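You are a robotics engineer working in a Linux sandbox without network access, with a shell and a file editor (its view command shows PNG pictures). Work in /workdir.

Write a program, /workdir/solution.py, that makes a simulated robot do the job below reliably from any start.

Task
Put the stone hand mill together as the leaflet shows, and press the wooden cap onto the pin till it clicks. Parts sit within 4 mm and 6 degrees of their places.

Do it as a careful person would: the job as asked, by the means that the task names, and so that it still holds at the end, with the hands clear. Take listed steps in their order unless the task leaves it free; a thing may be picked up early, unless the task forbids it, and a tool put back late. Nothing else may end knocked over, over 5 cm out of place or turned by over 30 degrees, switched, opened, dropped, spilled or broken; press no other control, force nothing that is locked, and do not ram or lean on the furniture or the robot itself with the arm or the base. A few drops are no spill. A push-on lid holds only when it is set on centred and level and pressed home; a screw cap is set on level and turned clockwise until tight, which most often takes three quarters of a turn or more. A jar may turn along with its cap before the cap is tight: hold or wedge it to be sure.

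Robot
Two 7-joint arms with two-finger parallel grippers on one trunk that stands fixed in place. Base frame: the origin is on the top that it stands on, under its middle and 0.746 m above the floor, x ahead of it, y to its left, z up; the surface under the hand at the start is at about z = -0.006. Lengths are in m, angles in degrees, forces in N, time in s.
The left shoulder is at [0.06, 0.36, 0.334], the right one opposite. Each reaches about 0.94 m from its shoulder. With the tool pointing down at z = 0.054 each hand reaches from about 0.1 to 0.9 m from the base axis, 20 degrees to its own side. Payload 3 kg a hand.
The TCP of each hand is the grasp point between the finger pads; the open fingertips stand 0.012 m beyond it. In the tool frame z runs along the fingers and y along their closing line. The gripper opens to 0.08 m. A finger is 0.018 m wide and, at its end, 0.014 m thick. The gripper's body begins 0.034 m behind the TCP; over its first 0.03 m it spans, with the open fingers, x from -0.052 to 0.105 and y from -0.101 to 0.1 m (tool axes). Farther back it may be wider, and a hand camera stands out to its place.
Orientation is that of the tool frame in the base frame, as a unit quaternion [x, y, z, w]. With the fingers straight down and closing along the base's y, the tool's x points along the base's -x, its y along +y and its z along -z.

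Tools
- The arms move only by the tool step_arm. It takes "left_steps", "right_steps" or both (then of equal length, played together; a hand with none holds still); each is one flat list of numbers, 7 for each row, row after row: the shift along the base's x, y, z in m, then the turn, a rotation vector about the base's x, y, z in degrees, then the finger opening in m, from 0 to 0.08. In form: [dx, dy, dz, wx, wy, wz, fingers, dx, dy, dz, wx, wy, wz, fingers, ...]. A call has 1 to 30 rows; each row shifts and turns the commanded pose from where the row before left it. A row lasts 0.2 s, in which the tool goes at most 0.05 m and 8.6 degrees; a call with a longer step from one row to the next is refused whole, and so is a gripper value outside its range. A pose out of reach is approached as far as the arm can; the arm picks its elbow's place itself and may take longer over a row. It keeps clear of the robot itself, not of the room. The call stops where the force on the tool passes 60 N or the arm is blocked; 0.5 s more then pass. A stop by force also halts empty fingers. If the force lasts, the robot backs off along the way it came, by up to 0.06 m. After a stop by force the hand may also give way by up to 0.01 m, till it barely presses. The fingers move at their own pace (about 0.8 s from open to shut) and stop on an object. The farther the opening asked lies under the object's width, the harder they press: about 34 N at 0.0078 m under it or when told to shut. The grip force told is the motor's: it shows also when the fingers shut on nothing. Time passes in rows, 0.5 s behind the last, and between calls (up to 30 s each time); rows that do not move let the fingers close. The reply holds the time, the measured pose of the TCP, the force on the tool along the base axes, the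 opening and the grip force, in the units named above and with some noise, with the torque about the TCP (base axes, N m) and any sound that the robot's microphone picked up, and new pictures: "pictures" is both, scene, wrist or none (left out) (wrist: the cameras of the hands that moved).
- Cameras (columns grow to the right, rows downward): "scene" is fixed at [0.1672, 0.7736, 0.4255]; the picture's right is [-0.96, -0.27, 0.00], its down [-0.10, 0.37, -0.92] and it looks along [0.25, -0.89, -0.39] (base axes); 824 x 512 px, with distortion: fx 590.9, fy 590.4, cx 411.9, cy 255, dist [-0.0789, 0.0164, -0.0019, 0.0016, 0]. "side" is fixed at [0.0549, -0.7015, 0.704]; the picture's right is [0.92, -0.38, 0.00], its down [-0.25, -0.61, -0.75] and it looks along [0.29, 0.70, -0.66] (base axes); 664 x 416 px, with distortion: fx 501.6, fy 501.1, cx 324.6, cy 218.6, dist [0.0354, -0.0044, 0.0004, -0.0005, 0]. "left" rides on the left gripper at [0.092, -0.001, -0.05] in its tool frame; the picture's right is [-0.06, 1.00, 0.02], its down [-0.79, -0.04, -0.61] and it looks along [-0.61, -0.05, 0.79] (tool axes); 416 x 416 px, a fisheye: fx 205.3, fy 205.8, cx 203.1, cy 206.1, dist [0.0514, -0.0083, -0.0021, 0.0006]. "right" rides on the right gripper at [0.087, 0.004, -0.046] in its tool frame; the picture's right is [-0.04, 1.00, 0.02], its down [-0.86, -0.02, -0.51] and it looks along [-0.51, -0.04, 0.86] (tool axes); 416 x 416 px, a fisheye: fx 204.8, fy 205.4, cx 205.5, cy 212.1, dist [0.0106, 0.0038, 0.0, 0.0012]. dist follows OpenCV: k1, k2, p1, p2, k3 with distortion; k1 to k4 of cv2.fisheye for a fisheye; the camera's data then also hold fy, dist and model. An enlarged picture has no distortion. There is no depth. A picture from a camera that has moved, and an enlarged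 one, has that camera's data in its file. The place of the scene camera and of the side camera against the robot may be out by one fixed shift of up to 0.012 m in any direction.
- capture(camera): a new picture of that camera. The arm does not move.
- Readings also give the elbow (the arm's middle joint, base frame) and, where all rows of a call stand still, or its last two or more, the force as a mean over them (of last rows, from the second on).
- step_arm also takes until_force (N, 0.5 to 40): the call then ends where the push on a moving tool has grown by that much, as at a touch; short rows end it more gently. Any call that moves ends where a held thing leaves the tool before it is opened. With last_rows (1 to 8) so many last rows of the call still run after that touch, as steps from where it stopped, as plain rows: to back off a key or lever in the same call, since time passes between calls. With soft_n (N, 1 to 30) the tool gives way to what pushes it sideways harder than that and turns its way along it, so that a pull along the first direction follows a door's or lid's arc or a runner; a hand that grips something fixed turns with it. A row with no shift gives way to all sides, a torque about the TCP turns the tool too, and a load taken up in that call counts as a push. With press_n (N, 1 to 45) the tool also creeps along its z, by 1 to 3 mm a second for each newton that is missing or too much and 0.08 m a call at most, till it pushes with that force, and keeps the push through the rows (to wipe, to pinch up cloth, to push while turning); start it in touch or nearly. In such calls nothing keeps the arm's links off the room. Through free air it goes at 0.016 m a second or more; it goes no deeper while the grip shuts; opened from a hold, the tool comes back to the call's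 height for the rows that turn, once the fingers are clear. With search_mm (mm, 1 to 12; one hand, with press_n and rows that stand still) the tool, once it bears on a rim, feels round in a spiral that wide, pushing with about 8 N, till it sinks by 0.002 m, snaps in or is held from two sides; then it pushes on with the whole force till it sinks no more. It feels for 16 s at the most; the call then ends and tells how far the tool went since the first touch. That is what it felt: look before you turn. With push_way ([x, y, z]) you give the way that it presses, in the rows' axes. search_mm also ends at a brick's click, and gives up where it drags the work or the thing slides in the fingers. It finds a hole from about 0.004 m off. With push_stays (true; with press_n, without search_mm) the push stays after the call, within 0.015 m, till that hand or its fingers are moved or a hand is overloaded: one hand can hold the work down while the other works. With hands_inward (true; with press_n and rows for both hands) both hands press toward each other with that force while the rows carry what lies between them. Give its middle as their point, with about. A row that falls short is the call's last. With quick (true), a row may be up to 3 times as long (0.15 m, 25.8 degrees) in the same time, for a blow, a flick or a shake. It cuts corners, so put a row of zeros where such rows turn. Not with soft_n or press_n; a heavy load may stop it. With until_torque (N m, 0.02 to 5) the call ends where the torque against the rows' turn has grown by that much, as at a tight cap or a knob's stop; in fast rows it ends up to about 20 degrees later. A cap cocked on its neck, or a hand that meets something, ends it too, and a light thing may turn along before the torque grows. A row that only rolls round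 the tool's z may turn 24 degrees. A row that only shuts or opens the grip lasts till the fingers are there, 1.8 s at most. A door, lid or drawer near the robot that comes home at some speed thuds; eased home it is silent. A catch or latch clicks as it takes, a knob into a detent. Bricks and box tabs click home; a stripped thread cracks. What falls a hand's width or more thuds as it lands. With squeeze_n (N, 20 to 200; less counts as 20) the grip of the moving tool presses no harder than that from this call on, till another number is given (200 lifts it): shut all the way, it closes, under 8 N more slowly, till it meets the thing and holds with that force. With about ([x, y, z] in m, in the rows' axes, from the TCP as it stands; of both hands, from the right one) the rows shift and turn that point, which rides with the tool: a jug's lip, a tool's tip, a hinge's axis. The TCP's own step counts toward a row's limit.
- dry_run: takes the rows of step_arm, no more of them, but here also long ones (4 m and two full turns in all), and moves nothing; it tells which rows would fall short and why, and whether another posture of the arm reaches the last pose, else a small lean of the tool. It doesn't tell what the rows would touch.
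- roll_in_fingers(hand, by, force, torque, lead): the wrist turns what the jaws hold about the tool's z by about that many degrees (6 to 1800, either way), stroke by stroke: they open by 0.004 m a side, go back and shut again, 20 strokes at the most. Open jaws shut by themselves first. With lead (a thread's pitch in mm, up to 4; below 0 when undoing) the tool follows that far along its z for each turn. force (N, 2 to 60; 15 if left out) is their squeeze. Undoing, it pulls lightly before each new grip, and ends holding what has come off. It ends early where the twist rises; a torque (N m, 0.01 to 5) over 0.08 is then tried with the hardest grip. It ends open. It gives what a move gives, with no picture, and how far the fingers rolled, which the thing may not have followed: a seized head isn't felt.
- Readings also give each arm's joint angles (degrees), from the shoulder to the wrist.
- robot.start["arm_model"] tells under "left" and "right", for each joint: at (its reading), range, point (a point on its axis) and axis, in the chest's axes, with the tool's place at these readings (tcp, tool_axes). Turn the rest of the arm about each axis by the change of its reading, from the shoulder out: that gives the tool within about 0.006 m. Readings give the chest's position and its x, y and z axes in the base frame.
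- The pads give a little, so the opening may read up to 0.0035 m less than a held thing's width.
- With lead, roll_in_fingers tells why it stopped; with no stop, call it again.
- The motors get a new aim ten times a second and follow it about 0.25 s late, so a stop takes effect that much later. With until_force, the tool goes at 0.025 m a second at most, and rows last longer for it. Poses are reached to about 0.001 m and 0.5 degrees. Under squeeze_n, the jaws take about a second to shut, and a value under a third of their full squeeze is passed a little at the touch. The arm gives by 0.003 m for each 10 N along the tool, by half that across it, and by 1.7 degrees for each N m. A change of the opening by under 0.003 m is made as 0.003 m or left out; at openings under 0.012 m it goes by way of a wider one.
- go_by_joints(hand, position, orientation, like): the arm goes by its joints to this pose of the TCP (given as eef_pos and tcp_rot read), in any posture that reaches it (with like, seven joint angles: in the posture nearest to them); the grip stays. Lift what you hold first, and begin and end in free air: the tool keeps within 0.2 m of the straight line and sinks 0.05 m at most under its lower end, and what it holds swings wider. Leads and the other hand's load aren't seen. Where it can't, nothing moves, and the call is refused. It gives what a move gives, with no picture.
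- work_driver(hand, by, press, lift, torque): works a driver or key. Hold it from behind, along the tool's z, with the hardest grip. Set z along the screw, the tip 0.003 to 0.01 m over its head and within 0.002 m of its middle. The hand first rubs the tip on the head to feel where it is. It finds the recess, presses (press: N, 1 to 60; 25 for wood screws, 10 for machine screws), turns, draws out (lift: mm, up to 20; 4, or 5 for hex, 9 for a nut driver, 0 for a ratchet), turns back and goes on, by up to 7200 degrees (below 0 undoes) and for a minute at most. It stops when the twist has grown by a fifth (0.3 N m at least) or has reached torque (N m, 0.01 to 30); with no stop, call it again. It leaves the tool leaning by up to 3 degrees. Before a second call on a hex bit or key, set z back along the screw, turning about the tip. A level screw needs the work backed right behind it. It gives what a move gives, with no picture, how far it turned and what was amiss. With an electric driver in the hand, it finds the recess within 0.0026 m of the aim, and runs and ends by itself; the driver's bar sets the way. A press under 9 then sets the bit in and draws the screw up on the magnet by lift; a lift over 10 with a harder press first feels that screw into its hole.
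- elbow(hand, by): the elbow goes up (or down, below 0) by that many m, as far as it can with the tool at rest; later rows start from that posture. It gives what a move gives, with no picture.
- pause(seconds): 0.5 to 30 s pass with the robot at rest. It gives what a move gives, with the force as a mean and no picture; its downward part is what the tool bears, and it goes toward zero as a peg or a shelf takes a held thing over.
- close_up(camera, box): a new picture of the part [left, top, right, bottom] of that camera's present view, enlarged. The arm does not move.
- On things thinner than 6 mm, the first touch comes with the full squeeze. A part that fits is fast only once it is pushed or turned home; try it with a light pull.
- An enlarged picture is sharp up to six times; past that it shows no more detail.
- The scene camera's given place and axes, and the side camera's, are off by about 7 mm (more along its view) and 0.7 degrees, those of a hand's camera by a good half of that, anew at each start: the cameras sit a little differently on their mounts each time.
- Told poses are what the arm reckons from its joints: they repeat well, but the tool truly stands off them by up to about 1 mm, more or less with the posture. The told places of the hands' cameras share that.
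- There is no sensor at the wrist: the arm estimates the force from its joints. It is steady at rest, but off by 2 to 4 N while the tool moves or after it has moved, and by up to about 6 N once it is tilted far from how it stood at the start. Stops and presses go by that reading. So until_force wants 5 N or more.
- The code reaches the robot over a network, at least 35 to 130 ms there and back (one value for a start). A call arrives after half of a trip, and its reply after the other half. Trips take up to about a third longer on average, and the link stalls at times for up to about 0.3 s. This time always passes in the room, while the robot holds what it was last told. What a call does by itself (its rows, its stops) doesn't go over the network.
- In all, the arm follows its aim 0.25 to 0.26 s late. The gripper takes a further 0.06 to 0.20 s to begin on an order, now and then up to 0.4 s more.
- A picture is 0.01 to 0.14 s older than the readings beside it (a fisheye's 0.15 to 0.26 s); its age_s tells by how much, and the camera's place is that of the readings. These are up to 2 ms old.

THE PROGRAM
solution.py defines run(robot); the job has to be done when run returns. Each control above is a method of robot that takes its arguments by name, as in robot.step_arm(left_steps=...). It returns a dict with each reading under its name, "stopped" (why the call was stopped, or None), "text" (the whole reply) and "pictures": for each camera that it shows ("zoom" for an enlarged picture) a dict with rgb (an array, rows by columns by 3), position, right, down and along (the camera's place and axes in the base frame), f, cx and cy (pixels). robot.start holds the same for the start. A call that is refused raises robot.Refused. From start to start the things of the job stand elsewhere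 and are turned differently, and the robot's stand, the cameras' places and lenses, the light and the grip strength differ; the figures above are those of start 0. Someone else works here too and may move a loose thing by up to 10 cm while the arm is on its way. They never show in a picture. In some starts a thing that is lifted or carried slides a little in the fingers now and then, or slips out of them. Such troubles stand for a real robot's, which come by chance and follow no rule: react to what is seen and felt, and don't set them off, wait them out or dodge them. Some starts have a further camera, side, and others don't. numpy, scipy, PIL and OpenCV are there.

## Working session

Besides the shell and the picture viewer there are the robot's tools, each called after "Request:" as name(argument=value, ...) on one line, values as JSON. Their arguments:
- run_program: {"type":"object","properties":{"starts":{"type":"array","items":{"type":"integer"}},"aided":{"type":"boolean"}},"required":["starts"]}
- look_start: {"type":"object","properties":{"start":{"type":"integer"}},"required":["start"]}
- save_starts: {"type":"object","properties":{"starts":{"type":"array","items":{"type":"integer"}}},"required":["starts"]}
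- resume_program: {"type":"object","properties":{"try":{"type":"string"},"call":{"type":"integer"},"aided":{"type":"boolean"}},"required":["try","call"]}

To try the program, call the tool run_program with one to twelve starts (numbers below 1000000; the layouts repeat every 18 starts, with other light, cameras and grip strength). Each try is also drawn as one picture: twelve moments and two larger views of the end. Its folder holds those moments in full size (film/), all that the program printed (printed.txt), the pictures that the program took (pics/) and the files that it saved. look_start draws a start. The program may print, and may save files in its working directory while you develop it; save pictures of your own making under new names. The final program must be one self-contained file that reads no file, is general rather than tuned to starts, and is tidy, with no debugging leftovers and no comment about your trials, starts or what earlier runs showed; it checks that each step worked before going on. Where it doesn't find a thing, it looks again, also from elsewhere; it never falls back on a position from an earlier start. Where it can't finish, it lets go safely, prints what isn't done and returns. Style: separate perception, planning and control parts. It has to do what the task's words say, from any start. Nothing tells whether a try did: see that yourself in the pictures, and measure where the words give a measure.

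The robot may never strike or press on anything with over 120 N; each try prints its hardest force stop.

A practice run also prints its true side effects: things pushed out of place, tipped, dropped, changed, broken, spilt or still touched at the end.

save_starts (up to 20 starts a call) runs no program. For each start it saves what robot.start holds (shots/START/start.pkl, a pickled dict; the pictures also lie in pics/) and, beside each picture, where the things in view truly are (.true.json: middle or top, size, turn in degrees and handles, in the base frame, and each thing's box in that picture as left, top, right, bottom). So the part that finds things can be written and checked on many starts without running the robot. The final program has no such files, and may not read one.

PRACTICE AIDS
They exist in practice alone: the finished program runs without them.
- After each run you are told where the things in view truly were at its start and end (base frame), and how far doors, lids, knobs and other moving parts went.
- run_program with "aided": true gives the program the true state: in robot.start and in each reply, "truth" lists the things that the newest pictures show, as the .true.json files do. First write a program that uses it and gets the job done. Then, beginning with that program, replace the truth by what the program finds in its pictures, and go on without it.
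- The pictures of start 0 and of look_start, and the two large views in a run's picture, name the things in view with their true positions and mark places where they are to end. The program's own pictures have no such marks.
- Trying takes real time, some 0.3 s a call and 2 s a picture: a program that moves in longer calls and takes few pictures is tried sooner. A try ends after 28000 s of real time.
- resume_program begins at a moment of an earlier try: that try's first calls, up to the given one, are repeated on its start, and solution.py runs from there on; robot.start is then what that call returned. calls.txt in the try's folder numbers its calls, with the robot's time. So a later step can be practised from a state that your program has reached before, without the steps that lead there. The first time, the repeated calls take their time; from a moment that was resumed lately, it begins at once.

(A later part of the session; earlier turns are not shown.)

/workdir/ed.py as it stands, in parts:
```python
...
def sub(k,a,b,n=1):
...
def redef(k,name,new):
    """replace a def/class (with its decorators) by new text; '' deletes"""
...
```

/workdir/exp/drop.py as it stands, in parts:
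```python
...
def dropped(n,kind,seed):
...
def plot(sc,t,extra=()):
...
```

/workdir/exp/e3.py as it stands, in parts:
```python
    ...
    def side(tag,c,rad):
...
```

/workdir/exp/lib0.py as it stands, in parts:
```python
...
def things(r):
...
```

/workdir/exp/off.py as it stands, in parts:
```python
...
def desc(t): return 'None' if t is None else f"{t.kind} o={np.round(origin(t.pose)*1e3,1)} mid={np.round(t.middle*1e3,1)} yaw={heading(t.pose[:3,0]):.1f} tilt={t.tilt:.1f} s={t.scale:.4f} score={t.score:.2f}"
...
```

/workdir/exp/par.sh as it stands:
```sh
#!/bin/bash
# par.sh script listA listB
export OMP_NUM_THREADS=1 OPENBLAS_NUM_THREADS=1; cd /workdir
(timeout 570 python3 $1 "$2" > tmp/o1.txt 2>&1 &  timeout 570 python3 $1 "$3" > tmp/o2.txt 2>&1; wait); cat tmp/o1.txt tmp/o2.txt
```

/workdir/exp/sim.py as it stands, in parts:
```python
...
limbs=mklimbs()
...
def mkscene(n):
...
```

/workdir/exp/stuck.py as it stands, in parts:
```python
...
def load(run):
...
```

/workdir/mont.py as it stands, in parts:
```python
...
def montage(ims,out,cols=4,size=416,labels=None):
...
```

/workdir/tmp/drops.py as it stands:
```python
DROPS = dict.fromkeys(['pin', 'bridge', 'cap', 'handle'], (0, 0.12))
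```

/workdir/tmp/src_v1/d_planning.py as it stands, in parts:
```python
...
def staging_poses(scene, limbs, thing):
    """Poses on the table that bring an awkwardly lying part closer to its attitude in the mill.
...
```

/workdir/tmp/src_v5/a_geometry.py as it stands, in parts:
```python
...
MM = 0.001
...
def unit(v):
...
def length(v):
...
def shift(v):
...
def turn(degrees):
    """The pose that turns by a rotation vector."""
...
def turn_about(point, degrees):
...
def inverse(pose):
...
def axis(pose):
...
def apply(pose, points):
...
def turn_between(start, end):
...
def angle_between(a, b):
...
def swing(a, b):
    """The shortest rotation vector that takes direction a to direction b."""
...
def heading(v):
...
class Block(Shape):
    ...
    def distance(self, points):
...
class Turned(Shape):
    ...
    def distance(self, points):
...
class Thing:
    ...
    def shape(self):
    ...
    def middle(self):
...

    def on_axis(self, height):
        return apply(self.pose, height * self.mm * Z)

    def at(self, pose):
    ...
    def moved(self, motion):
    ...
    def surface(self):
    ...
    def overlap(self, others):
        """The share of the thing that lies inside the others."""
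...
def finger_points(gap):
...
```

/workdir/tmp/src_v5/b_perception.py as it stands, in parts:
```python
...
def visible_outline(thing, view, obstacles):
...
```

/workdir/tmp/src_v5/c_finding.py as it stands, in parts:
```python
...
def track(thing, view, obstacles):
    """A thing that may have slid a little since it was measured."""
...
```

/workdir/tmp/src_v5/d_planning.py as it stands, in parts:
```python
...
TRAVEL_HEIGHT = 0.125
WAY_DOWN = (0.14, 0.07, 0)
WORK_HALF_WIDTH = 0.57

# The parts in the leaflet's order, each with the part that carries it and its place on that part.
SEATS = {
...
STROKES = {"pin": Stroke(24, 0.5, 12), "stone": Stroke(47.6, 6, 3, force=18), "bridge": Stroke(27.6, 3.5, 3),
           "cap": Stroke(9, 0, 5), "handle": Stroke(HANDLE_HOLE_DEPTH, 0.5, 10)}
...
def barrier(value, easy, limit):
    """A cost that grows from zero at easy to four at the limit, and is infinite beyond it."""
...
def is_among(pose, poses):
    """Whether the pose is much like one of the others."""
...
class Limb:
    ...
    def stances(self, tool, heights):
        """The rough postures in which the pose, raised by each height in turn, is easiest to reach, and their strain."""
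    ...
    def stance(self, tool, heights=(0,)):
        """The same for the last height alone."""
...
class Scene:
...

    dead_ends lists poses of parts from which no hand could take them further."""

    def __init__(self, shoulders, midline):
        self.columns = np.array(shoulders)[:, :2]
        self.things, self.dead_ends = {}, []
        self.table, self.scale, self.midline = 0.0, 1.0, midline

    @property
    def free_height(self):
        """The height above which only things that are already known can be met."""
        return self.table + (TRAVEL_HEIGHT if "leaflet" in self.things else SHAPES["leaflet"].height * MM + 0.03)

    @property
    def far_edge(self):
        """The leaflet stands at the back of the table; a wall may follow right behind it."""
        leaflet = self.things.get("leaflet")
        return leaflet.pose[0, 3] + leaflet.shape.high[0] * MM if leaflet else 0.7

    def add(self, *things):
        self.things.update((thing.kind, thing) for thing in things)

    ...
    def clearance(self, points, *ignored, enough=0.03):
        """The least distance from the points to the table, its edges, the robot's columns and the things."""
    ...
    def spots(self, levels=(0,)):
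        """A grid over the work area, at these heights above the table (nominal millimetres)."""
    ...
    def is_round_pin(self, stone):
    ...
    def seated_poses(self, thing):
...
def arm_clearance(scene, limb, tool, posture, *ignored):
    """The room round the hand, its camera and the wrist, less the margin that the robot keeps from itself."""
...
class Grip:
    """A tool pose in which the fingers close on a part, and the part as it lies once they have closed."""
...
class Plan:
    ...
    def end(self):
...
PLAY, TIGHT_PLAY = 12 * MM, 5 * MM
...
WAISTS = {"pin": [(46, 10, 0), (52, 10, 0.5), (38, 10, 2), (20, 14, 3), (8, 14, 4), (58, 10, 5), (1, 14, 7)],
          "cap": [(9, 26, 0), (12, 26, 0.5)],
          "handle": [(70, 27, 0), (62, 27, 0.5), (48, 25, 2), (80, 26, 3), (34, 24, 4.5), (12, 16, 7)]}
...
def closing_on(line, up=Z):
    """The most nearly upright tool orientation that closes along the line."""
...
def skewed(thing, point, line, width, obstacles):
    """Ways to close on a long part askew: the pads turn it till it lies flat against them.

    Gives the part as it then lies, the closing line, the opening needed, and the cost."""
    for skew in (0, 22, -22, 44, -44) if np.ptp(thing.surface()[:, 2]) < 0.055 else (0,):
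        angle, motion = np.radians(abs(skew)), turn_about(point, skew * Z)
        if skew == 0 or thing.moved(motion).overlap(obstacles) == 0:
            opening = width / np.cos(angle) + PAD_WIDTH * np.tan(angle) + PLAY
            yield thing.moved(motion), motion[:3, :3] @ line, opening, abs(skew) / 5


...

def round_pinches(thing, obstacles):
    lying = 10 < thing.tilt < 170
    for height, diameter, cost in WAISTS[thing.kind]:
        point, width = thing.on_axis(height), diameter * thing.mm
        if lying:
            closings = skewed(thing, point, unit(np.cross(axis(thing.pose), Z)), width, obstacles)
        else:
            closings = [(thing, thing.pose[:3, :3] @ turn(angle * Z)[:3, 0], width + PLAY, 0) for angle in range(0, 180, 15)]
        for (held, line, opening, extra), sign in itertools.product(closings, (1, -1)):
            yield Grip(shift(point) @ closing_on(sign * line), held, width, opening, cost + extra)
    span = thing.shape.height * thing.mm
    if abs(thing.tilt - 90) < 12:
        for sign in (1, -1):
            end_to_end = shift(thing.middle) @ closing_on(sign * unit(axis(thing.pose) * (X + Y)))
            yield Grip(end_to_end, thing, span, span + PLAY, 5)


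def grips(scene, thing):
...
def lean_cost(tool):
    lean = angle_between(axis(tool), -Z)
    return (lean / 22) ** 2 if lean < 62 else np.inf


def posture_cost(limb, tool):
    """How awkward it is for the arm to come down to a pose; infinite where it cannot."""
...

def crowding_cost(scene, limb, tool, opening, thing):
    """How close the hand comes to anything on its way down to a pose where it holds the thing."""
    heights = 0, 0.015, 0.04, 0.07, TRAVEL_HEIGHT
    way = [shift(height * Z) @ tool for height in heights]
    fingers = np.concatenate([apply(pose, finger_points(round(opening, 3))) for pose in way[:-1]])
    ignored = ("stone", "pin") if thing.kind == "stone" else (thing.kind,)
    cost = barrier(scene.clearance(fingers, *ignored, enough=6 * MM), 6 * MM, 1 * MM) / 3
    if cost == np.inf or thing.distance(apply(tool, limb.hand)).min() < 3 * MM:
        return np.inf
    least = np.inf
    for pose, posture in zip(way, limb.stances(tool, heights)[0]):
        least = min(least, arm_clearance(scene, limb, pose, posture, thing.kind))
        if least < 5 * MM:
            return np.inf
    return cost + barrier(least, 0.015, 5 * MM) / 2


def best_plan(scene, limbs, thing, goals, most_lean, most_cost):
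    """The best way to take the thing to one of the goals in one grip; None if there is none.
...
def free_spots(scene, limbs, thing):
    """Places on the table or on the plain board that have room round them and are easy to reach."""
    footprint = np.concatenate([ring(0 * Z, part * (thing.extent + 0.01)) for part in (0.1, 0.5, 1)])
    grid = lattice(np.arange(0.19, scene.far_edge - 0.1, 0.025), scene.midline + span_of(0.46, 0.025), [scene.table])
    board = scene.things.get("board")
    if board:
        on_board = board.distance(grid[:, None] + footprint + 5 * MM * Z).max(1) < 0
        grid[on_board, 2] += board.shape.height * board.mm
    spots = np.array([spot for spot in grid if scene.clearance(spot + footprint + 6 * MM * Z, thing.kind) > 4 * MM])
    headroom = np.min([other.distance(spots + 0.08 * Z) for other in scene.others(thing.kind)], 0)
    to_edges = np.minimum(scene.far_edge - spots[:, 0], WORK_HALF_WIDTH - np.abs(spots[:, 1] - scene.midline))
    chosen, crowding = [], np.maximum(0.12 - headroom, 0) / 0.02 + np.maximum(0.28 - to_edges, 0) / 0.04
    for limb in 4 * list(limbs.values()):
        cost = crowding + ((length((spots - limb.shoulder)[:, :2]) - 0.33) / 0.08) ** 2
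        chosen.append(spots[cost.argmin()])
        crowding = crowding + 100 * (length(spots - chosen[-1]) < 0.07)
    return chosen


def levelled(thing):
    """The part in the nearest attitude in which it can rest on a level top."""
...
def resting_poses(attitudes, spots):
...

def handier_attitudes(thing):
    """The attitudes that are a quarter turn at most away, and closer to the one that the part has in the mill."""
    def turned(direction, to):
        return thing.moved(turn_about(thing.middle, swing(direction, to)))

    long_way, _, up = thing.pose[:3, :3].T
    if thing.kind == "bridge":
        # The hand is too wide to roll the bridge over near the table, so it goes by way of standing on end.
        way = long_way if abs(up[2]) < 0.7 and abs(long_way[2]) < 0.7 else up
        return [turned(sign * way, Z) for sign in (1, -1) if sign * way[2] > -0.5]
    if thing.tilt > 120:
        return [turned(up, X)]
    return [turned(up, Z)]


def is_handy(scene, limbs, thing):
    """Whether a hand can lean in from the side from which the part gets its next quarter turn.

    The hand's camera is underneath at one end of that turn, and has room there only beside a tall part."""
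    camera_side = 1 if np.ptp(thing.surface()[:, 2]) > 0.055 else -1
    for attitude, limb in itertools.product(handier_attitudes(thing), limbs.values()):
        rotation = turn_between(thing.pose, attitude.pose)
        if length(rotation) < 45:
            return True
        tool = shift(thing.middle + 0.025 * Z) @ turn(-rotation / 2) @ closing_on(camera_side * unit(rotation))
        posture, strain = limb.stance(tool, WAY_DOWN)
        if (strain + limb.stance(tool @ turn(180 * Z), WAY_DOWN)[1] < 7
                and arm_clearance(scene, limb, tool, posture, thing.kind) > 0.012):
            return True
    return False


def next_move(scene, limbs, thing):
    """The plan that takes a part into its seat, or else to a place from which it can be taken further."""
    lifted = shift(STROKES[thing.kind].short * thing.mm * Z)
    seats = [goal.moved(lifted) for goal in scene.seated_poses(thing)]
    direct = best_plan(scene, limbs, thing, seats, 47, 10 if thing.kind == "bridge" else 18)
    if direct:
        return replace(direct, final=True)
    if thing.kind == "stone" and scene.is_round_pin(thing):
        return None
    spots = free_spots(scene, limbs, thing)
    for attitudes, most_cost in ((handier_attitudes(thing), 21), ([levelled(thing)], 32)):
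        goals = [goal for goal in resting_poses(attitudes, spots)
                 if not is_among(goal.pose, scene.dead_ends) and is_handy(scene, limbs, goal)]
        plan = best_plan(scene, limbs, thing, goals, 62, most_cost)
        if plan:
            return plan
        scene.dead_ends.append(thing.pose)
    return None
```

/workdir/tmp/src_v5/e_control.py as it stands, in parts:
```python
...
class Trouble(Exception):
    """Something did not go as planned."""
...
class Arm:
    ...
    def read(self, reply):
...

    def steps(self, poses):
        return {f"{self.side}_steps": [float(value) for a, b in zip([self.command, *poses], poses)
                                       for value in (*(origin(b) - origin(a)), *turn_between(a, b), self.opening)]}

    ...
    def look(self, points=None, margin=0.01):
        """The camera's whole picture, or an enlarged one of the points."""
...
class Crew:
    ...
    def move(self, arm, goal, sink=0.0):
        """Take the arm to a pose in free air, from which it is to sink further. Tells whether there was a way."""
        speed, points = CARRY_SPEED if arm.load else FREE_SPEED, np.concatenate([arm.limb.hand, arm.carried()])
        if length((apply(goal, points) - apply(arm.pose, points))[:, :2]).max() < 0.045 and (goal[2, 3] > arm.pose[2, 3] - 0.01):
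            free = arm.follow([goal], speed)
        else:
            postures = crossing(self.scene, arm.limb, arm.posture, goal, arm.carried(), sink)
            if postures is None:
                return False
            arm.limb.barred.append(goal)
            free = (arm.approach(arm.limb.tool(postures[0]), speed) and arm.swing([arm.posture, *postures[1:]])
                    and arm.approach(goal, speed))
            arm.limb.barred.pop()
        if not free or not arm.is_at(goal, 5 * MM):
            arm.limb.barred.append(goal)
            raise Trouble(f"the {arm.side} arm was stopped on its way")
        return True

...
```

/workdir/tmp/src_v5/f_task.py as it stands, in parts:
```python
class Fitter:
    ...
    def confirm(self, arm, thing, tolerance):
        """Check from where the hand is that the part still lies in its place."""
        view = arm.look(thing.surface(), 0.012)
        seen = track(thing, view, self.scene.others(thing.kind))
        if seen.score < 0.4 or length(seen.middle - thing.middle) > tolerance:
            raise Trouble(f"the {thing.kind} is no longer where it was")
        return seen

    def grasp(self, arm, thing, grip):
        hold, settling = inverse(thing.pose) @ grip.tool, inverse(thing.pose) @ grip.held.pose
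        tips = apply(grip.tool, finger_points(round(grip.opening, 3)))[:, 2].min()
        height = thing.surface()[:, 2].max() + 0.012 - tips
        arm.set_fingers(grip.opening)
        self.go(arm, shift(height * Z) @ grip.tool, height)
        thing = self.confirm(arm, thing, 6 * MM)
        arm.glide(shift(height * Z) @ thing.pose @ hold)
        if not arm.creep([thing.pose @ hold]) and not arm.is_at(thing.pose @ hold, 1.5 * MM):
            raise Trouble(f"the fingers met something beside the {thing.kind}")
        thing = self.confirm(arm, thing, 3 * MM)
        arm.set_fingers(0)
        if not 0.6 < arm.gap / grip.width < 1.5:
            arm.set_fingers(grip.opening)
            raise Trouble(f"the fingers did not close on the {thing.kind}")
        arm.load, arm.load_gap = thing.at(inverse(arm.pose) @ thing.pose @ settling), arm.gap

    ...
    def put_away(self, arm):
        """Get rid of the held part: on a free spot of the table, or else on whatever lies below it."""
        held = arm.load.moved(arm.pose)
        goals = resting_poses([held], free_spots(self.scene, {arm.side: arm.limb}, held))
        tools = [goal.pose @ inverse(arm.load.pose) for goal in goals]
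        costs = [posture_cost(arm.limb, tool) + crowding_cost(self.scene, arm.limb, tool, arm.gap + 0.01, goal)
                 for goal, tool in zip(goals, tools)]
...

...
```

```bash
cd /workdir && python3 - <<'EOF'
exec(open('ed.py').read())
redef('d','crowding_cost','''def tightness(room, easy, tight, least):
    """A cost that grows as the room shrinks; less room than tight is taken only as a last resort."""
    return barrier(room, easy, tight) / 2.5 if room >= tight else LAST_RESORT + 3 * barrier(room, tight, least)


def crowding_cost(scene, limb, tool, opening, thing):
    """How close the hand comes to anything on its way down to a pose where it holds the thing."""
    heights = 0, 0.015, 0.04, 0.07, TRAVEL_HEIGHT
    way = [shift(height * Z) @ tool for height in heights]
    fingers = np.concatenate([apply(pose, finger_points(round(opening, 3))) for pose in way[:-1]])
    ignored = ("stone", "pin") if thing.kind == "stone" else (thing.kind,)
    cost = tightness(scene.clearance(fingers, *ignored, enough=6 * MM) / MM, 6, 1, -1.5)
    if cost == np.inf or thing.distance(apply(tool, limb.hand)).min() < 3 * MM:
        return np.inf
    room = np.inf
    for pose, posture in zip(way, limb.stances(tool, heights)[0]):
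        room = min(room, arm_clearance(scene, limb, pose, posture, thing.kind) / MM)
        if room < 0:
            break
    return cost + tightness(room, 15, 5, 2)
''')
sub('d','WORK_HALF_WIDTH = 0.57\n','WORK_HALF_WIDTH = 0.57\nLAST_RESORT = 22\n')
sub('d','((handier_attitudes(thing), 21), ([levelled(thing)], 32))','((handier_attitudes(thing), LAST_RESORT - 1), ([levelled(thing)], 4 * LAST_RESORT))')
sub('d','thing.moved(motion).overlap(obstacles) == 0','thing.moved(motion).overlap(obstacles) <= thing.overlap(obstacles)')
sub('f','''        """Check from where the hand is that the part still lies in its place."""
        view = arm.look(thing.surface(), 0.012)
        seen = track(thing, view, self.scene.others(thing.kind))
''','''        """Check that the part still lies in its place, as far as it can be seen from where the hand is."""
        view, others = arm.look(thing.surface(), 0.012), self.scene.others(thing.kind)
        if len(visible_outline(thing, view, others)[0]) < 30:
            return thing
        seen = track(thing, view, others)
''')
EOF
cat >> exp/stuck.py <<'EOF'
    for run,k in eval(sys.argv[1]):
        sc=load(run); t0=time.time(); p=next_move(sc,limbs,sc.things[k]); print(run,p and (p.side,round(p.cost,1),round(p.grip.cost,1),round(p.grip.opening*1e3),round(angle_between(axis(p.grip.tool),-Z))),round(time.time()-t0))
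EOF
exp/par.sh exp/stuck.py "[('035_start0','cap'),('035_start2','pin')]" "[('035_start5','cap'),('035_start9','cap') ]" | grep -v "^    "
```

```text
035_start0 [ 0.3403 -0.0292  0.0189] 89.47893980585248 0.9789315851264223
1152 0
035_start2 [ 0.3441 -0.0632 -0.0003] 90.10249659672846 1.077729673862988
104 1
  cheap [0.2, 1.2, 8.1, 10.2, 22.0, 0.1, 'left', 75.7]
035_start0 ('left', np.float64(41.0), 7.9, 47, 33) 9
035_start2 None 5
035_start5 [ 0.3612 -0.0255  0.0228] 175.02356705460386 1.06283676851664
1692 0
035_start9 [0.3042 0.0845 0.0205] 107.79628524313111 1.072055717435337
0 0
035_start5 ('right', np.float64(27.6), 1.2, 40, 23) 25
035_start9 None 5
```

```bash
cd /workdir && cat > tmp/t.py <<'EOF'
__name__='x'
exec(open('exp/stuck.py').read())
sc=load('035_start2'); t=sc.things['pin']; l=limbs['left']
for g in grips(sc,t):
    if abs(g.opening-0.0757)<1e-3 and abs(g.cost-10.2)<.01 and abs(angle_between(axis(g.tool),-Z)-22)<1:
        hs=0, 0.015, 0.04, 0.07, TRAVEL_HEIGHT
        print([round(sc.clearance(apply(shift(h*Z)@g.tool,finger_points(round(g.opening,3))),t.kind,enough=6*MM)*1e3,1) for h in hs],[round(1e3*arm_clearance(sc,l,shift(h*Z)@g.tool,q,'pin'),1) for h,q in zip(hs,l.stances(g.tool,hs)[0])],posture_cost(l,g.tool),crowding_cost(sc,l,g.tool,g.opening,t))
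print([desc(x) for x in sc.others()])
sp=free_spots(sc,limbs,t); print(np.array(sp))
goals=[g for g in resting_poses([levelled(t)],sp) if is_handy(sc,limbs,g)]; print(len(goals))
sc=load('035_start9'); t=sc.things['cap']; o=sc.others('cap'); print(desc(t),heading(axis(t.pose)),heading(t.middle-sc.things['base'].middle),t.overlap(o),[t.moved(turn_about(t.on_axis(9),s*Z)).overlap(o) for s in (22,-22,44,-44)])
montage([plot(sc,t),plot(load('035_start2'),load('035_start2').things['pin'])],'tmp/m.png',2,400)
EOF
python3 tmp/t.py 2>&1 | sed 's/np.float64//g'
```

```text
[(-2.0), (4.8), (6.0), (6.0), (6.0)] [(-27.4), (-16.8), (-5.6), (21.9), (30.0)] 2.7006988997435366 inf
[(-1.7), (-0.3), (6.0), (6.0), (6.0)] [(-25.6), (-17.8), (-7.8), (18.9), (30.0)] 2.833841763106777 inf
[(-3.7), (3.2), (6.0), (6.0), (6.0)] [(4.4), (11.9), (24.4), (30.0), (30.0)] 1.101036220611955 inf
[(1.2), (2.3), (6.0), (6.0), (6.0)] [(8.1), (15.6), (28.1), (30.0), (30.0)] 1.0975779996746093 2.22765193080588
[(1.2), (2.3), (6.0), (6.0), (6.0)] [(3.6), (15.6), (28.1), (30.0), (30.0)] 2.904812227785194 26.13068057625305
[(-3.7), (3.2), (6.0), (6.0), (6.0)] [(0.6), (11.9), (24.4), (30.0), (30.0)] 2.90827044872254 inf
[(-1.7), (-0.3), (6.0), (6.0), (6.0)] [(-17.9), (-2.9), (21.9), (30.0), (30.0)] 4.71125984473622 inf
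[(-2.0), (4.8), (6.0), (6.0), (6.0)] [(-14.9), (0.1), (25.1), (30.0), (30.0)] 4.690412792246295 inf
['base o=[313.6  54.9  -7.9] mid=[313.6  54.9  23.3] yaw=0.1 tilt=0.0 s=1.0777 score=0.00', 'leaflet o=[459.   56.8  -3.9] mid=[459.   56.8 128.5] yaw=-8.0 tilt=0.0 s=1.0000 score=0.00', 'board o=[330.  326.8  -7.9] mid=[330.  326.8  -3.3] yaw=3.0 tilt=0.0 s=0.9200 score=0.00', 'stone o=[346.2 383.4   2.4] mid=[346.2 383.4  18.6] yaw=25.6 tilt=0.0 s=1.0777 score=0.00', 'rack o=[ 303.5 -178.3   -7.9] mid=[ 303.5 -178.3   -2.5] yaw=-85.4 tilt=0.0 s=1.0777 score=0.00', 'handle o=[ 295.  -313.8   -7.8] mid=[ 295.  -313.8   41.8] yaw=-0.1 tilt=0.1 s=1.0777 score=0.00', 'bridge o=[ 217.7 -122.1    3. ] mid=[ 217.7 -122.1   12.5] yaw=176.5 tilt=0.4 s=1.0777 score=0.00', 'cap o=[ 180.4 -173.9   -8.2] mid=[ 180.5 -174.3    3.6] yaw=2.8 tilt=2.3 s=1.0777 score=0.00', 'pin o=[309.5 -70.6  -0.3] mid=[344.1 -63.2  -0.3] yaw=105.1 tilt=90.1 s=1.0777 score=0.00']
[[ 0.415  -0.3551 -0.0079]
 [ 0.19    0.2071 -0.0079]
 [ 0.465  -0.304  -0.0079]
 [ 0.415   0.1816 -0.0079]
 [ 0.49   -0.3806 -0.0079]
 [ 0.465   0.3349 -0.0079]
 [ 0.365  -0.4062 -0.0079]
 [ 0.465   0.4371 -0.0079]]
0
cap o=[314.6  88.8  24.1] mid=[304.2  84.5  20.5] yaw=-56.8 tilt=107.8 s=1.0721 score=0.00 -157.17579376141572 99.27851263785081 0.0 [(0.0), (0.0), (0.0), (0.001466275659824047)]
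```

View /workdir/tmp/m.png

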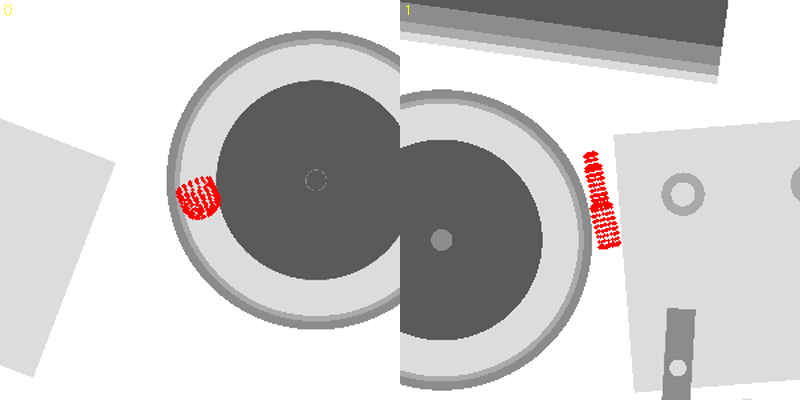

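```bash
cd /workdir && cat > tmp/t.py <<'EOF'
__name__='x'
exec(open('exp/stuck.py').read())
sc=load('035_start2'); t=sc.things['pin']
sp=free_spots(sc,limbs,t)
for thing in resting_poses([levelled(t)],sp[:1])[::2]:
    for attitude, limb in itertools.product(handier_attitudes(thing), limbs.values()):
        rotation = turn_between(thing.pose, attitude.pose)
        tool = shift(thing.middle + 0.025 * Z) @ turn(-rotation / 2) @ closing_on(-1 * unit(rotation))
        posture, strain = limb.stance(tool, WAY_DOWN)
        print(round(heading(axis(thing.pose))),round(length(rotation)),round(strain,1),round(limb.stance(tool @ turn(180 * Z), WAY_DOWN)[1],1),round(arm_clearance(sc, limb, tool, posture, thing.kind)*1e3),end=' | ')
    print()
for n in range(0,18,2):
    sc=mkscene(n); t=sc.things['pin']; t=t.at(turn(90*Y)); sp=free_spots(sc,limbs,t)
    print(n,sum(is_handy(sc,limbs,g) for g in resting_poses([t],sp)),end='; ')
EOF
python3 tmp/t.py 2>&1 | sed 's/np.float64//g'
```

```text
12 90 0.1 1.7 -9 | 12 90 inf inf -16 | 
52 90 0.7 2.6 -4 | 52 90 6.4 6.6 -4 | 
92 90 inf inf -31 | 92 90 inf inf 1 | 
132 90 inf inf -12 | 132 90 inf inf -12 | 
172 90 inf inf -1 | 172 90 6.4 6.6 -1 | 
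-148 90 inf inf -9 | -148 90 inf inf -72 | 
-108 90 inf inf -84 | -108 90 inf inf -100 | 
-68 90 2.0 3.2 -80 | -68 90 inf inf -80 | 
-28 90 0.2 1.6 1 | -28 90 inf inf -27 | 
0 8; 2 2; 4 4; 6 23; 8 13; 10 14; 12 22; 14 13; 16 14; 
```

```bash
cd /workdir && python3 - <<'EOF'
exec(open('ed.py').read())
sub('d','''    chosen, crowding = [], np.maximum(0.12 - headroom, 0) / 0.02 + np.maximum(0.28 - to_edges, 0) / 0.04
    for limb in 4 * list(limbs.values()):
        cost = crowding + ((length((spots - limb.shoulder)[:, :2]) - 0.33) / 0.08) ** 2
        chosen.append(spots[cost.argmin()])
        crowding = crowding + 100 * (length(spots - chosen[-1]) < 0.07)
    return chosen
''','''    crowding = np.maximum(0.12 - headroom, 0) / 0.02 + np.maximum(0.28 - to_edges, 0) / 0.04
    for limb in itertools.cycle(limbs.values()):
        if crowding.min() == np.inf:
            return
        spot = spots[np.argmin(crowding + ((length((spots - limb.shoulder)[:, :2]) - 0.33) / 0.08) ** 2)]
        crowding[length(spots - spot) < 0.06] = np.inf
        yield spot
''')
sub('d','''"""Places on the table or on the plain board that have room round them and are easy to reach."""''','''"""Free places on the table or on the plain board; those that are roomy and easy to reach come first."""''')
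redef('d','next_move','''def staging_poses(scene, limbs, thing, attitudes):
    """Poses in which the part would lie handily, at the best few spots that have any."""
    choices = ([goal for goal in resting_poses(attitudes, [spot])
                if not is_among(goal.pose, scene.dead_ends) and is_handy(scene, limbs, goal)]
               for spot in free_spots(scene, limbs, thing))
    return sum(itertools.islice(filter(None, choices), 8), [])


def next_move(scene, limbs, thing):
    """The plan that takes a part into its seat, or else to a place from which it can be taken further."""
    lifted = shift(STROKES[thing.kind].short * thing.mm * Z)
    seats = [goal.moved(lifted) for goal in scene.seated_poses(thing)]
    direct = best_plan(scene, limbs, thing, seats, 47, 10 if thing.kind == "bridge" else 18)
    if direct:
        return replace(direct, final=True)
    if thing.kind == "stone" and scene.is_round_pin(thing):
        return None
    for attitudes, most_cost in ((handier_attitudes(thing), LAST_RESORT - 1), ([levelled(thing)], 4 * LAST_RESORT)):
        plan = best_plan(scene, limbs, thing, staging_poses(scene, limbs, thing, attitudes), 62, most_cost)
        if plan:
            return plan
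        scene.dead_ends.append(thing.pose)
    return None
''')
sub('f','goals = resting_poses([held], free_spots(self.scene, {arm.side: arm.limb}, held))','goals = resting_poses([held], list(free_spots(self.scene, {arm.side: arm.limb}, held))[:4])')
sub('d','''    for skew in (0, 22, -22, 44, -44) if np.ptp(thing.surface()[:, 2]) < 0.055 else (0,):
''','''    step = 11 if thing.kind == "cap" else 22
    for skew in range(-44, 45, step) if np.ptp(thing.surface()[:, 2]) < 0.055 else [0]:
''')
sub('d','''        if skew == 0 or thing.moved(motion).overlap''','''        if thing.moved(motion).overlap''')
sub('d','''thing.moved(motion).overlap(obstacles) <= thing.overlap(obstacles):''','''thing.moved(motion).overlap(obstacles) < thing.overlap(obstacles) + 0.002:''')
redef('d','round_pinches','''def round_pinches(thing, obstacles):
    def pinches(point, width, closings, cost):
        for (held, line, opening, extra), sign in itertools.product(closings, (1, -1)):
            yield Grip(shift(point) @ closing_on(sign * line), held, width, opening, cost + extra)

    along = unit(axis(thing.pose) * (X + Y))
    for height, diameter, cost in WAISTS[thing.kind]:
        point, width = thing.on_axis(height), diameter * thing.mm
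        if 10 < thing.tilt < 170:
            closings = skewed(thing, point, np.cross(along, Z), width, obstacles)
        else:
            closings = [(thing, (thing.pose @ turn(yaw * Z))[:3, 0], width + PLAY, 0) for yaw in range(0, 180, 15)]
        yield from pinches(point, width, closings, cost)
    if abs(thing.tilt - 90) < (22 if thing.kind == "cap" else 12):
        span, level = thing.shape.height * thing.mm, levelled(thing)
        yield from pinches(thing.middle, span, skewed(level, thing.middle, along, span, obstacles), 5)
''')
EOF
cat > exp/chain.py <<'EOF'
_n=__name__; __name__='x'
exec(open('exp/drop.py').read())
def chain(sc,kind):
    [x.barred.clear() for x in limbs.values()]; txt=''
    for step in range(8):
        thing=sc.things[kind]; p=next_move(sc,limbs,thing)
        if p is None: return False,txt+' NONE'
        txt+=f" {p.side[0]}{p.cost:.0f}"; sc.add(p.goal)
        if p.final: return True,txt
    return False,txt
if _n=='__main__':
  for kind,seeds in eval(sys.argv[1]):
    bad=[]; t0=time.time(); lens=[]
    for seed in seeds:
        for n in range(18):
            sc,t=dropped(n,kind,seed); im=plot(sc,t); t1=time.time(); ok,txt=chain(sc,kind); lens.append(len(txt.split()))
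            if not ok: bad.append((f'{n}/{seed}',im))
            if not ok or lens[-1]>3: print(' ',kind,n,seed,txt,round(time.time()-t1),flush=True)
    print(kind,len(bad),'of',len(lens),np.bincount(lens),round(time.time()-t0),flush=True)
    if bad: montage([b[1] for b in bad[:28]],f'tmp/drop_{kind}.png',7,220,[b[0] for b in bad[:28]])
EOF
exp/par.sh exp/stuck.py "[('035_start0','cap'),('035_start2','pin')]" "[('035_start5','cap'),('035_start9','cap') ]" | grep -v "^    "; exp/par.sh exp/chain.py "[('pin',range(3))]" "[('cap',range(3))]"
```

```text
035_start0 [ 0.3403 -0.0292  0.0189] 89.47893980585248 0.9789315851264223
2303 0
035_start2 [ 0.3441 -0.0632 -0.0003] 90.10249659672846 1.077729673862988
104 1
  cheap [0.2, 1.2, 8.1, 10.2, 22.0, 0.1, 'left', 75.7]
035_start0 ('left', np.float64(37.1), 5.2, 41, 33) 22
035_start2 None 6
035_start5 [ 0.3612 -0.0255  0.0228] 175.02356705460386 1.06283676851664
1692 0
035_start9 [0.3042 0.0845 0.0205] 107.79628524313111 1.072055717435337
504 2
  cheap [0.0, 1.0, 12.7, 8.4, 33.0, 0.6, 'right', 39.5]
  cheap [0.2, 1.2, 21.5, 10.2, 44.0, 0.6, 'right', 39.5]
035_start5 ('right', np.float64(27.6), 1.2, 40, 23) 28
035_start9 ('right', np.float64(17.3), 8.4, 40, 33) 11
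Still running in the background as job /tmp/bash_jobs.1000/c9f020ec7edd (pid 9271).
```

```bash
cd /workdir && cat tmp/o1.txt tmp/o2.txt; cat > tmp/t.py <<'EOF'
__name__='x'
exec(open('exp/stuck.py').read())
sc=load('035_start2'); t=sc.things['pin']
G=staging_poses(sc,limbs,t,[levelled(t)]); print(len(G),[(np.round(g.middle[:2]*1e3).tolist(),round(heading(axis(g.pose)))) for g in G])
l=limbs['left']
for g in grips(sc,t):
    if abs(g.opening-0.0757)<1e-3 and abs(g.cost-10.2)<.01 and abs(angle_between(axis(g.tool),-Z)-22)<1 and crowding_cost(sc,l,g.tool,g.opening,t)<5:
        for goal in G:
            e=goal.pose@inverse(g.held.pose)@g.tool; print(round(posture_cost(l,e),1),round(crowding_cost(sc,l,e,g.opening,goal),1),end=' | ')
EOF
python3 tmp/t.py 2>&1 | sed 's/np.float64//g'
```

```text
  pin 2 0  NONE 20
  pin 6 0  l3 l2 l3 l3 l14 34
  pin 11 0  l2 l2 l2 l3 l2 l2 r16 60
  pin 1 1  l7 r2 r2 r2 l2 l15 49
  pin 7 1  l10 l2 l2 l2 r15 36
  cap 0 0  NONE 18
  cap 1 0  r35 r1 r1 r1 r1 r1 r1 r1 84
  cap 4 0  l2 l2 l2 l2 l2 l2 l2 l2 90
  cap 7 0  l0 l0 l0 l0 l0 l0 l0 l0 79
  cap 9 0  r3 r1 r1 r1 r1 r1 r1 r1 64
  cap 11 0  l0 l0 l0 l0 l0 l0 l0 l0 73
  cap 12 0  r0 r0 r0 r0 r0 r0 r0 r0 73
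0 []
```

```bash
cd /workdir && cat > tmp/t.py <<'EOF'
__name__='x'
exec(open('exp/drop.py').read())
for n,kind,seed in eval(sys.argv[1]):
    sc,t=dropped(n,kind,seed); print(n,kind,'tilt',round(t.tilt),'base',sc.things['base'].middle[:2],'far',round(sc.far_edge,3))
    if t.tilt>120: continue
    for step in range(3):
        t=sc.things[kind]
        seats=[g.moved(shift(STROKES[kind].short*t.mm*Z)) for g in sc.seated_poses(t)]
        f=lambda p: p and (p.side,round(p.cost,1),'g',round(p.grip.cost,1),'lean',round(angle_between(axis(p.grip.tool),-Z)),round(angle_between(axis(p.end),-Z)),'post',round(posture_cost(limbs[p.side],p.grip.tool),1),round(posture_cost(limbs[p.side],p.end),1))
        t0=time.time(); a=f(best_plan(sc,limbs,t,seats,47,40)); t1=time.time(); b=f(best_plan(sc,limbs,t,staging_poses(sc,limbs,t,handier_attitudes(t)),62,40))
        print('  ',np.round(t.middle*1e3),round(heading(axis(t.pose))),is_handy(sc,limbs,t),a,round(t1-t0),b,round(time.time()-t1))
        p=next_move(sc,limbs,t)
        if p is None or p.final: break
        sc.add(p.goal)
EOF
exp/par.sh tmp/t.py "[(6,'pin',0),(11,'pin',0)]" "[(n,'cap',0) for n in (1,4,7,9,11,12)]+[(1,'pin',1)]" | sed 's/np.float64//g'
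```

```text
6 pin tilt 90 base [ 0.351 -0.027] far 0.708
   [ 277. -118.   -0.] -166 False None 2 None 4
   [ 190. -129.   -0.] 74 True None 7 None 17
   [ 190. -129.   -0.] 54 True None 8 None 18
11 pin tilt 90 base [0.294 0.01 ] far 0.7
   [ 418. -157.    1.] 46 False None 7 None 13
   [ 190. -169.    1.] 106 True ('right', (20.0), 'g', 7.4, 'lean', 44, 46, 'post', (4.3), (6.0)) 2 None 18
   [ 190. -169.    1.] 86 True ('left', (22.2), 'g', 5.0, 'lean', 44, 46, 'post', (8.4), (6.0)) 4 None 21
1 cap tilt 180 base [0.354 0.097] far 0.681
4 cap tilt 180 base [0.278 0.12 ] far 0.612
7 cap tilt 180 base [0.263 0.066] far 0.648
9 cap tilt 180 base [ 0.318 -0.003] far 0.697
11 cap tilt 180 base [0.294 0.01 ] far 0.7
12 cap tilt 180 base [0.32 0.05] far 0.682
1 pin tilt 90 base [0.354 0.097] far 0.681
   [239. -41.   6.] 7 False None 4 None 6
   [190.  -5.   6.] 27 True None 7 None 16
   [190.  -5.   6.] 67 True ('right', (20.4), 'g', 5.0, 'lean', 44, 46, 'post', (4.1), (6.6)) 3 None 14
```

```bash
cd /workdir && python3 - <<'EOF'
exec(open('ed.py').read())
redef('d','handier_attitudes','''def handier_attitudes(thing):
    """The attitudes that are a quarter turn at most away, and closer to the one that the part has in the mill."""
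    def turned(direction, to):
        # Beside the low cap the hand has no room for a whole quarter turn; the cap tips the rest of the way.
        angle = min(angle_between(direction, to), 77 if thing.kind == "cap" else 180)
        return thing.moved(turn_about(thing.middle, angle * unit(swing(direction, to))))

    long_way, _, up = thing.pose[:3, :3].T
    if thing.kind == "bridge":
        # The hand is too wide to roll the bridge over near the table, so it goes by way of standing on end.
        way = long_way if abs(up[2]) < 0.7 and abs(long_way[2]) < 0.7 else up
        return [turned(sign * way, Z) for sign in (1, -1) if sign * way[2] > -0.5]
    if thing.tilt > 160:
        return [turned(up, (thing.pose @ turn(yaw * Z))[:3, 0]) for yaw in range(0, 360, 60)]
    return [turned(up, up * (X + Y) if thing.tilt > 100 else Z)]
''')
redef('d','is_handy','''def is_handy(scene, limbs, thing):
    """Whether a hand can lean in from the side from which the part gets its next quarter turn.

    The hand's camera is underneath at one end of that turn, and leaves room for much lean only beside a tall part."""
    if np.ptp(thing.surface()[:, 2]) > 0.055:
        styles = [(45, 1, 0.025)]
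    else:
        styles = [(45, -1, 0.01)] + [(22, 1, 0.012)] * (thing.kind in ("pin", "handle"))
    for attitude, limb, (lean, camera_side, height) in itertools.product(handier_attitudes(thing), limbs.values(), styles):
        rotation = turn_between(thing.pose, attitude.pose)
        if length(rotation) < 45:
            return True
        line = unit(rotation)
        tool = shift(thing.middle + height * Z + 0.015 * np.cross(Z, line)) @ turn(-lean * line) @ closing_on(camera_side * line)
        posture, strain = limb.stance(tool, WAY_DOWN)
        if thing.kind == "bridge":
            strain += limb.stance(tool @ turn(180 * Z), WAY_DOWN)[1] - 3
        if strain < 4 and arm_clearance(scene, limb, tool, posture, thing.kind) > 0.01:
            return True
    return False
''')
sub('d','and is_handy(scene, limbs, goal)]','and is_handy(scene, limbs, levelled(goal))]')
sub('d','return (lean / 22) ** 2 if lean < 62 else np.inf','return (lean / 22) ** 2 if lean < 72 else np.inf')
sub('d','direct = best_plan(scene, limbs, thing, seats, 47, 10 if thing.kind == "bridge" else 18)','direct = best_plan(scene, limbs, thing, seats, *((47, 10) if thing.kind == "bridge" else (72, LAST_RESORT - 1)))')
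EOF
sed -i 's/if not ok or lens\[-1\]>3/if not ok or lens[-1]>2+(kind=="bridge")+(t.tilt>150)/; s/for step in range(8)/for step in range(5)/; s/txt+=f" {p.side\[0\]}{p.cost:.0f}"/txt+=f" {p.side[0]}{p.cost:.0f}({angle_between(axis(p.grip.tool),-Z):.0f}>{angle_between(axis(p.end),-Z):.0f})"/' exp/chain.py; sed -i 's/timeout 570/timeout ${T:-570}/g' exp/par.sh; exp/par.sh exp/chain.py "[('pin',range(2))]" "[('cap',range(1))]"
```

```text
  pin 2 0  NONE 22
  pin 17 1  NONE 15
pin 2 of 36 [ 0  8 28] 551
  cap 0 0  NONE 21
  cap 1 0  r35(44>44) l11(22>55) r3(11>2) l14(33>57) 54
  cap 4 0  l1(0>0) l0(0>0) l0(0>0) l0(0>0) l0(0>0) 136
cap 2 of 18 [0 8 6 2 1 1] 487
```

```bash
cd /workdir && python3 - <<'EOF'
exec(open('ed.py').read())
redef('d','is_handy','''def turning_leans(thing):
    """How far the hand may lean as it takes a part for a quarter turn; below zero its camera is on top.

    The camera is underneath at one end of that turn, and leaves room for much lean only beside a tall part."""
    if thing.is_tall:
        return [45]
    return {"bridge": [-45], "cap": [-55 if thing.tilt > 135 else -33]}.get(thing.kind, [-45, 22])


def is_handy(scene, limbs, thing):
    """Whether a hand can lean in from the side from which the part gets its next quarter turn."""
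    for attitude, limb, lean in itertools.product(handier_attitudes(thing), limbs.values(), turning_leans(thing)):
        rotation = turn_between(thing.pose, attitude.pose)
        if length(rotation) < 45:
            return True
        line, setback = unit(rotation), min(thing.extent / 2, 0.03)
        tool = shift(thing.middle) @ turn(-abs(lean) * line) @ closing_on(np.sign(lean) * line) @ shift(-setback * Z)
        posture, strain = limb.stance(tool, WAY_DOWN)
        if thing.kind == "bridge":
            strain += limb.stance(tool @ turn(180 * Z), WAY_DOWN)[1] - 3
        if strain < 4 and arm_clearance(scene, limb, shift(0.01 * Z) @ tool, posture, thing.kind) > 0.012:
            return True
    return False
''')
sub('d','if np.ptp(thing.surface()[:, 2]) < 0.055 else [0]:','if not thing.is_tall else [0]:')
sub('d','for skew in range(-44, 45, step) if not thing.is_tall else [0]:','for skew in [0] if thing.is_tall else range(-44, 45, step):')
sub('a','''    def on_axis(self, height):
''','''    @property
    def is_tall(self):
        return np.ptp(self.surface()[:, 2]) > 0.055

    def on_axis(self, height):
''')
EOF
(T=1500 exp/par.sh exp/chain.py "[('handle',range(2)),('pin',[2,3])]" "[('cap',range(2)),('bridge',[0])]" > tmp/chain.txt 2>&1 &) ; sleep 575; cat tmp/o1.txt tmp/o2.txt
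```

```text
  handle 1 0  l11(22>18) r0(0>0) l15(22>68) 24
handle 0 of 36 [ 0 26  9  1] 215
  pin 8 2  l5(0>0) l1(0>0) l2(0>0) l19(44>46) 35
  pin 10 2  NONE 21
  pin 2 3  r4(0>0) r1(0>0) r1(0>0) r19(44>46) 34
  cap 0 0  NONE 19
  cap 1 0  r39(33>33) l10(44>33) l3(0>13) r19(33>57) 53
  cap 4 0  l4(11>11) l11(22>55) r4(22>9) l13(44>46) 45
cap 1 of 36 [ 0 17 10  7  2] 525
  bridge 0 0  r0(0>0) r15(44>46) r16(44>46) r5(0>0) 33
```

```bash
cd /workdir && for i in $(seq 57); do pgrep -f exp/chain.py >/dev/null || break; sleep 10; done; cat tmp/o1.txt tmp/o2.txt
```

```text
  handle 1 0  l11(22>18) r0(0>0) l15(22>68) 24
handle 0 of 36 [ 0 26  9  1] 215
  pin 8 2  l5(0>0) l1(0>0) l2(0>0) l19(44>46) 35
  pin 10 2  NONE 21
  pin 2 3  r4(0>0) r1(0>0) r1(0>0) r19(44>46) 34
  pin 5 3  NONE 22
  pin 14 3  l3(0>0) l2(0>0) l2(0>0) l17(22>68) 31
pin 2 of 36 [ 0  9 24  0  3] 594
  cap 0 0  NONE 19
  cap 1 0  r39(33>33) l10(44>33) l3(0>13) r19(33>57) 53
  cap 4 0  l4(11>11) l11(22>55) r4(22>9) l13(44>46) 45
cap 1 of 36 [ 0 17 10  7  2] 525
  bridge 0 0  r0(0>0) r15(44>46) r16(44>46) r5(0>0) 33
  bridge 15 0  r1(0>0) l14(44>46) l12(44>46) l3(0>0) 29
bridge 0 of 18 [0 4 3 9 2] 296
```

```bash
cd /workdir && python3 - <<'EOF'
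exec(open('ed.py').read())
sub('e','''    def steps(self, poses):
''','''    def give_up(self, pose, why):
        """Note that the pose is not to be tried again, and raise the trouble."""
        self.limb.barred.append(pose)
        raise Trouble(why)

    def steps(self, poses):
''')
sub('e','''            arm.limb.barred.append(goal)
            raise Trouble(f"the {arm.side} arm was stopped on its way")
''','''            arm.give_up(goal, f"the {arm.side} arm was stopped on its way")
''')
sub('f','''            arm.limb.barred.append(goal)
            raise Trouble(f"the {arm.side} arm cannot get to its work")
''','''            arm.give_up(goal, f"the {arm.side} arm cannot get to its work")
''')
sub('f','''raise Trouble(f"the fingers met something beside the {thing.kind}")''','''arm.give_up(grip.tool, f"the fingers met something beside the {thing.kind}")''')
sub('f','''raise Trouble(f"the fingers did not close on the {thing.kind}")''','''arm.give_up(grip.tool, f"the fingers did not close on the {thing.kind}")''')
EOF
grep -n "barred" src/*.py; exp/par.sh exp/mock.py "range(9)" "[*range(9,18),24]" | cut -c1-150; echo "DROPS = dict(pin=(0.12, 0.2), cap=(0, 0.1), handle=(0.1, 0.2))" > tmp/drops.py; ./build.sh dev exp/trace.py tmp/drops.py exp/dropper.py
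```

```text
src/d_planning.py:73:    barred lists the poses that the arm has failed to get to."""
src/d_planning.py:82:        self.barred = []
src/d_planning.py:127:        return postures[:, best], np.inf if is_among(tool, self.barred) else strain[:, best].max()
src/e_control.py:58:        self.limb.barred.append(pose)
src/e_control.py:181:            arm.limb.barred.append(goal)
src/e_control.py:184:            arm.limb.barred.pop()
src/f_task.py:22:            arm.limb.barred.append(plan.end if there else plan.grip.tool)
0 pL(12:1.0) sR(12:0.4) sR bR(25:0.8,1.0) cR(0:1.0) hL(12:1.0) | The mill is assembled. | [] 107p 296c 10s
1 pL(12:1.0) sR(12:0.4) sR bR(25:0.8,1.0) cL(12:1.0) hL(12:1.0) | The mill is assembled. | [] 107p 296c 26s
2 pL(12:1.0) sR(12:0.4) sR bL(25:0.7,1.0) cL(0:1.0) hL(12:1.0) | The mill is assembled. | ['r edge@raise_hands', 'r edge@find_base/park'] 107p 301c 10
3 pL(12:1.0) sR(12:0.5) sR bL bL(40:0.9,1.0) cR(0:1.0) hR(12:1.0) | The mill is assembled. | [] 114p 333c 17s
4 pR(12:1.0) sR(12:0.4) sR bR(25:0.7,1.0) cL(12:1.0) hL(12:1.0) | The mill is assembled. | [] 107p 296c 18s
5 pL(12:1.0) sR(0:0.4) sR bR bL bL bR(25:0.7,1.0) cL(0:1.0) hR(12:1.0) | The mill is assembled. | ['r edge@raise_hands', 'r edge@find_base'] 128p 402c
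6 pL(12:1.0) sR(12:0.5) sR bR bR(25:0.8,1.0) cL(12:1.0) hR(12:1.0) | The mill is assembled. | [] 114p 326c 26s
7 pL(12:1.0) sR(12:0.4) sR bL bL bR(25:0.8,1.0) cL(0:1.0) hL(12:1.0) | The mill is assembled. | ['r edge@raise_hands', 'r edge@find_base/park'] 121p 3
8 pR(12:1.0) sR(12:0.4) sR bR(25:0.6,1.0) cR(25:1.0) hL(12:1.0) | The mill is assembled. | [] 107p 296c 18s
9 pL(12:1.0) sR(12:0.4) sR bL bL(40:0.9,1.0) cR(0:1.0) hR(12:1.0) | The mill is assembled. | [] 114p 327c 18s
10 pR(12:1.0) sL(12:0.4) sL bR(40:0.8,1.0) cR(12:1.0) hL hR(25:1.0) | The mill is assembled. | [] 114p 337c 23s
11 pR(12:1.0) sR(12:0.4) sR bR(25:0.8,1.0) cL(12:1.0) hR(12:1.0) | The mill is assembled. | [] 107p 293c 18s
12 pR(12:1.0) sR(12:0.4) sR bR(40:0.9,1.0) cR(0:1.0) hR(0:1.0) | The mill is assembled. | [] 107p 290c 9s
13 pL(12:1.0) sR(12:0.4) sR bL(40:0.9,1.0) cL(0:1.0) hL(12:1.0) | The mill is assembled. | [] 107p 297c 15s
14 pL(12:1.0) sR(12:0.4) sR bL(25:0.9,1.0) cL(0:1.0) hR(12:1.0) | The mill is assembled. | [] 107p 302c 11s
15 pL(12:1.0) sR(12:0.4) sR bL(40:0.9,1.0) cL(0:1.0) hL(12:1.0) | The mill is assembled. | [] 107p 297c 11s
16 pR(12:1.0) sR(12:0.4) sR bL(40:0.9,1.0) cR(0:1.0) hL(12:1.0) | The mill is assembled. | [] 107p 295c 10s
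17 pR(12:1.0) sL(12:0.4) sL bR bL(25:0.8,1.0) cR(12:1.0) hL(0:1.0) | The mill is assembled. | [] 114p 348c 22s
24 pL(12:1.0) sR(12:0.5) sR bR bR bL bR(40:1.0,1.0) cL(12:1.0) hR(12:1.0) | The mill is assembled. | [] 128p 394c 52s
2232 lines
```

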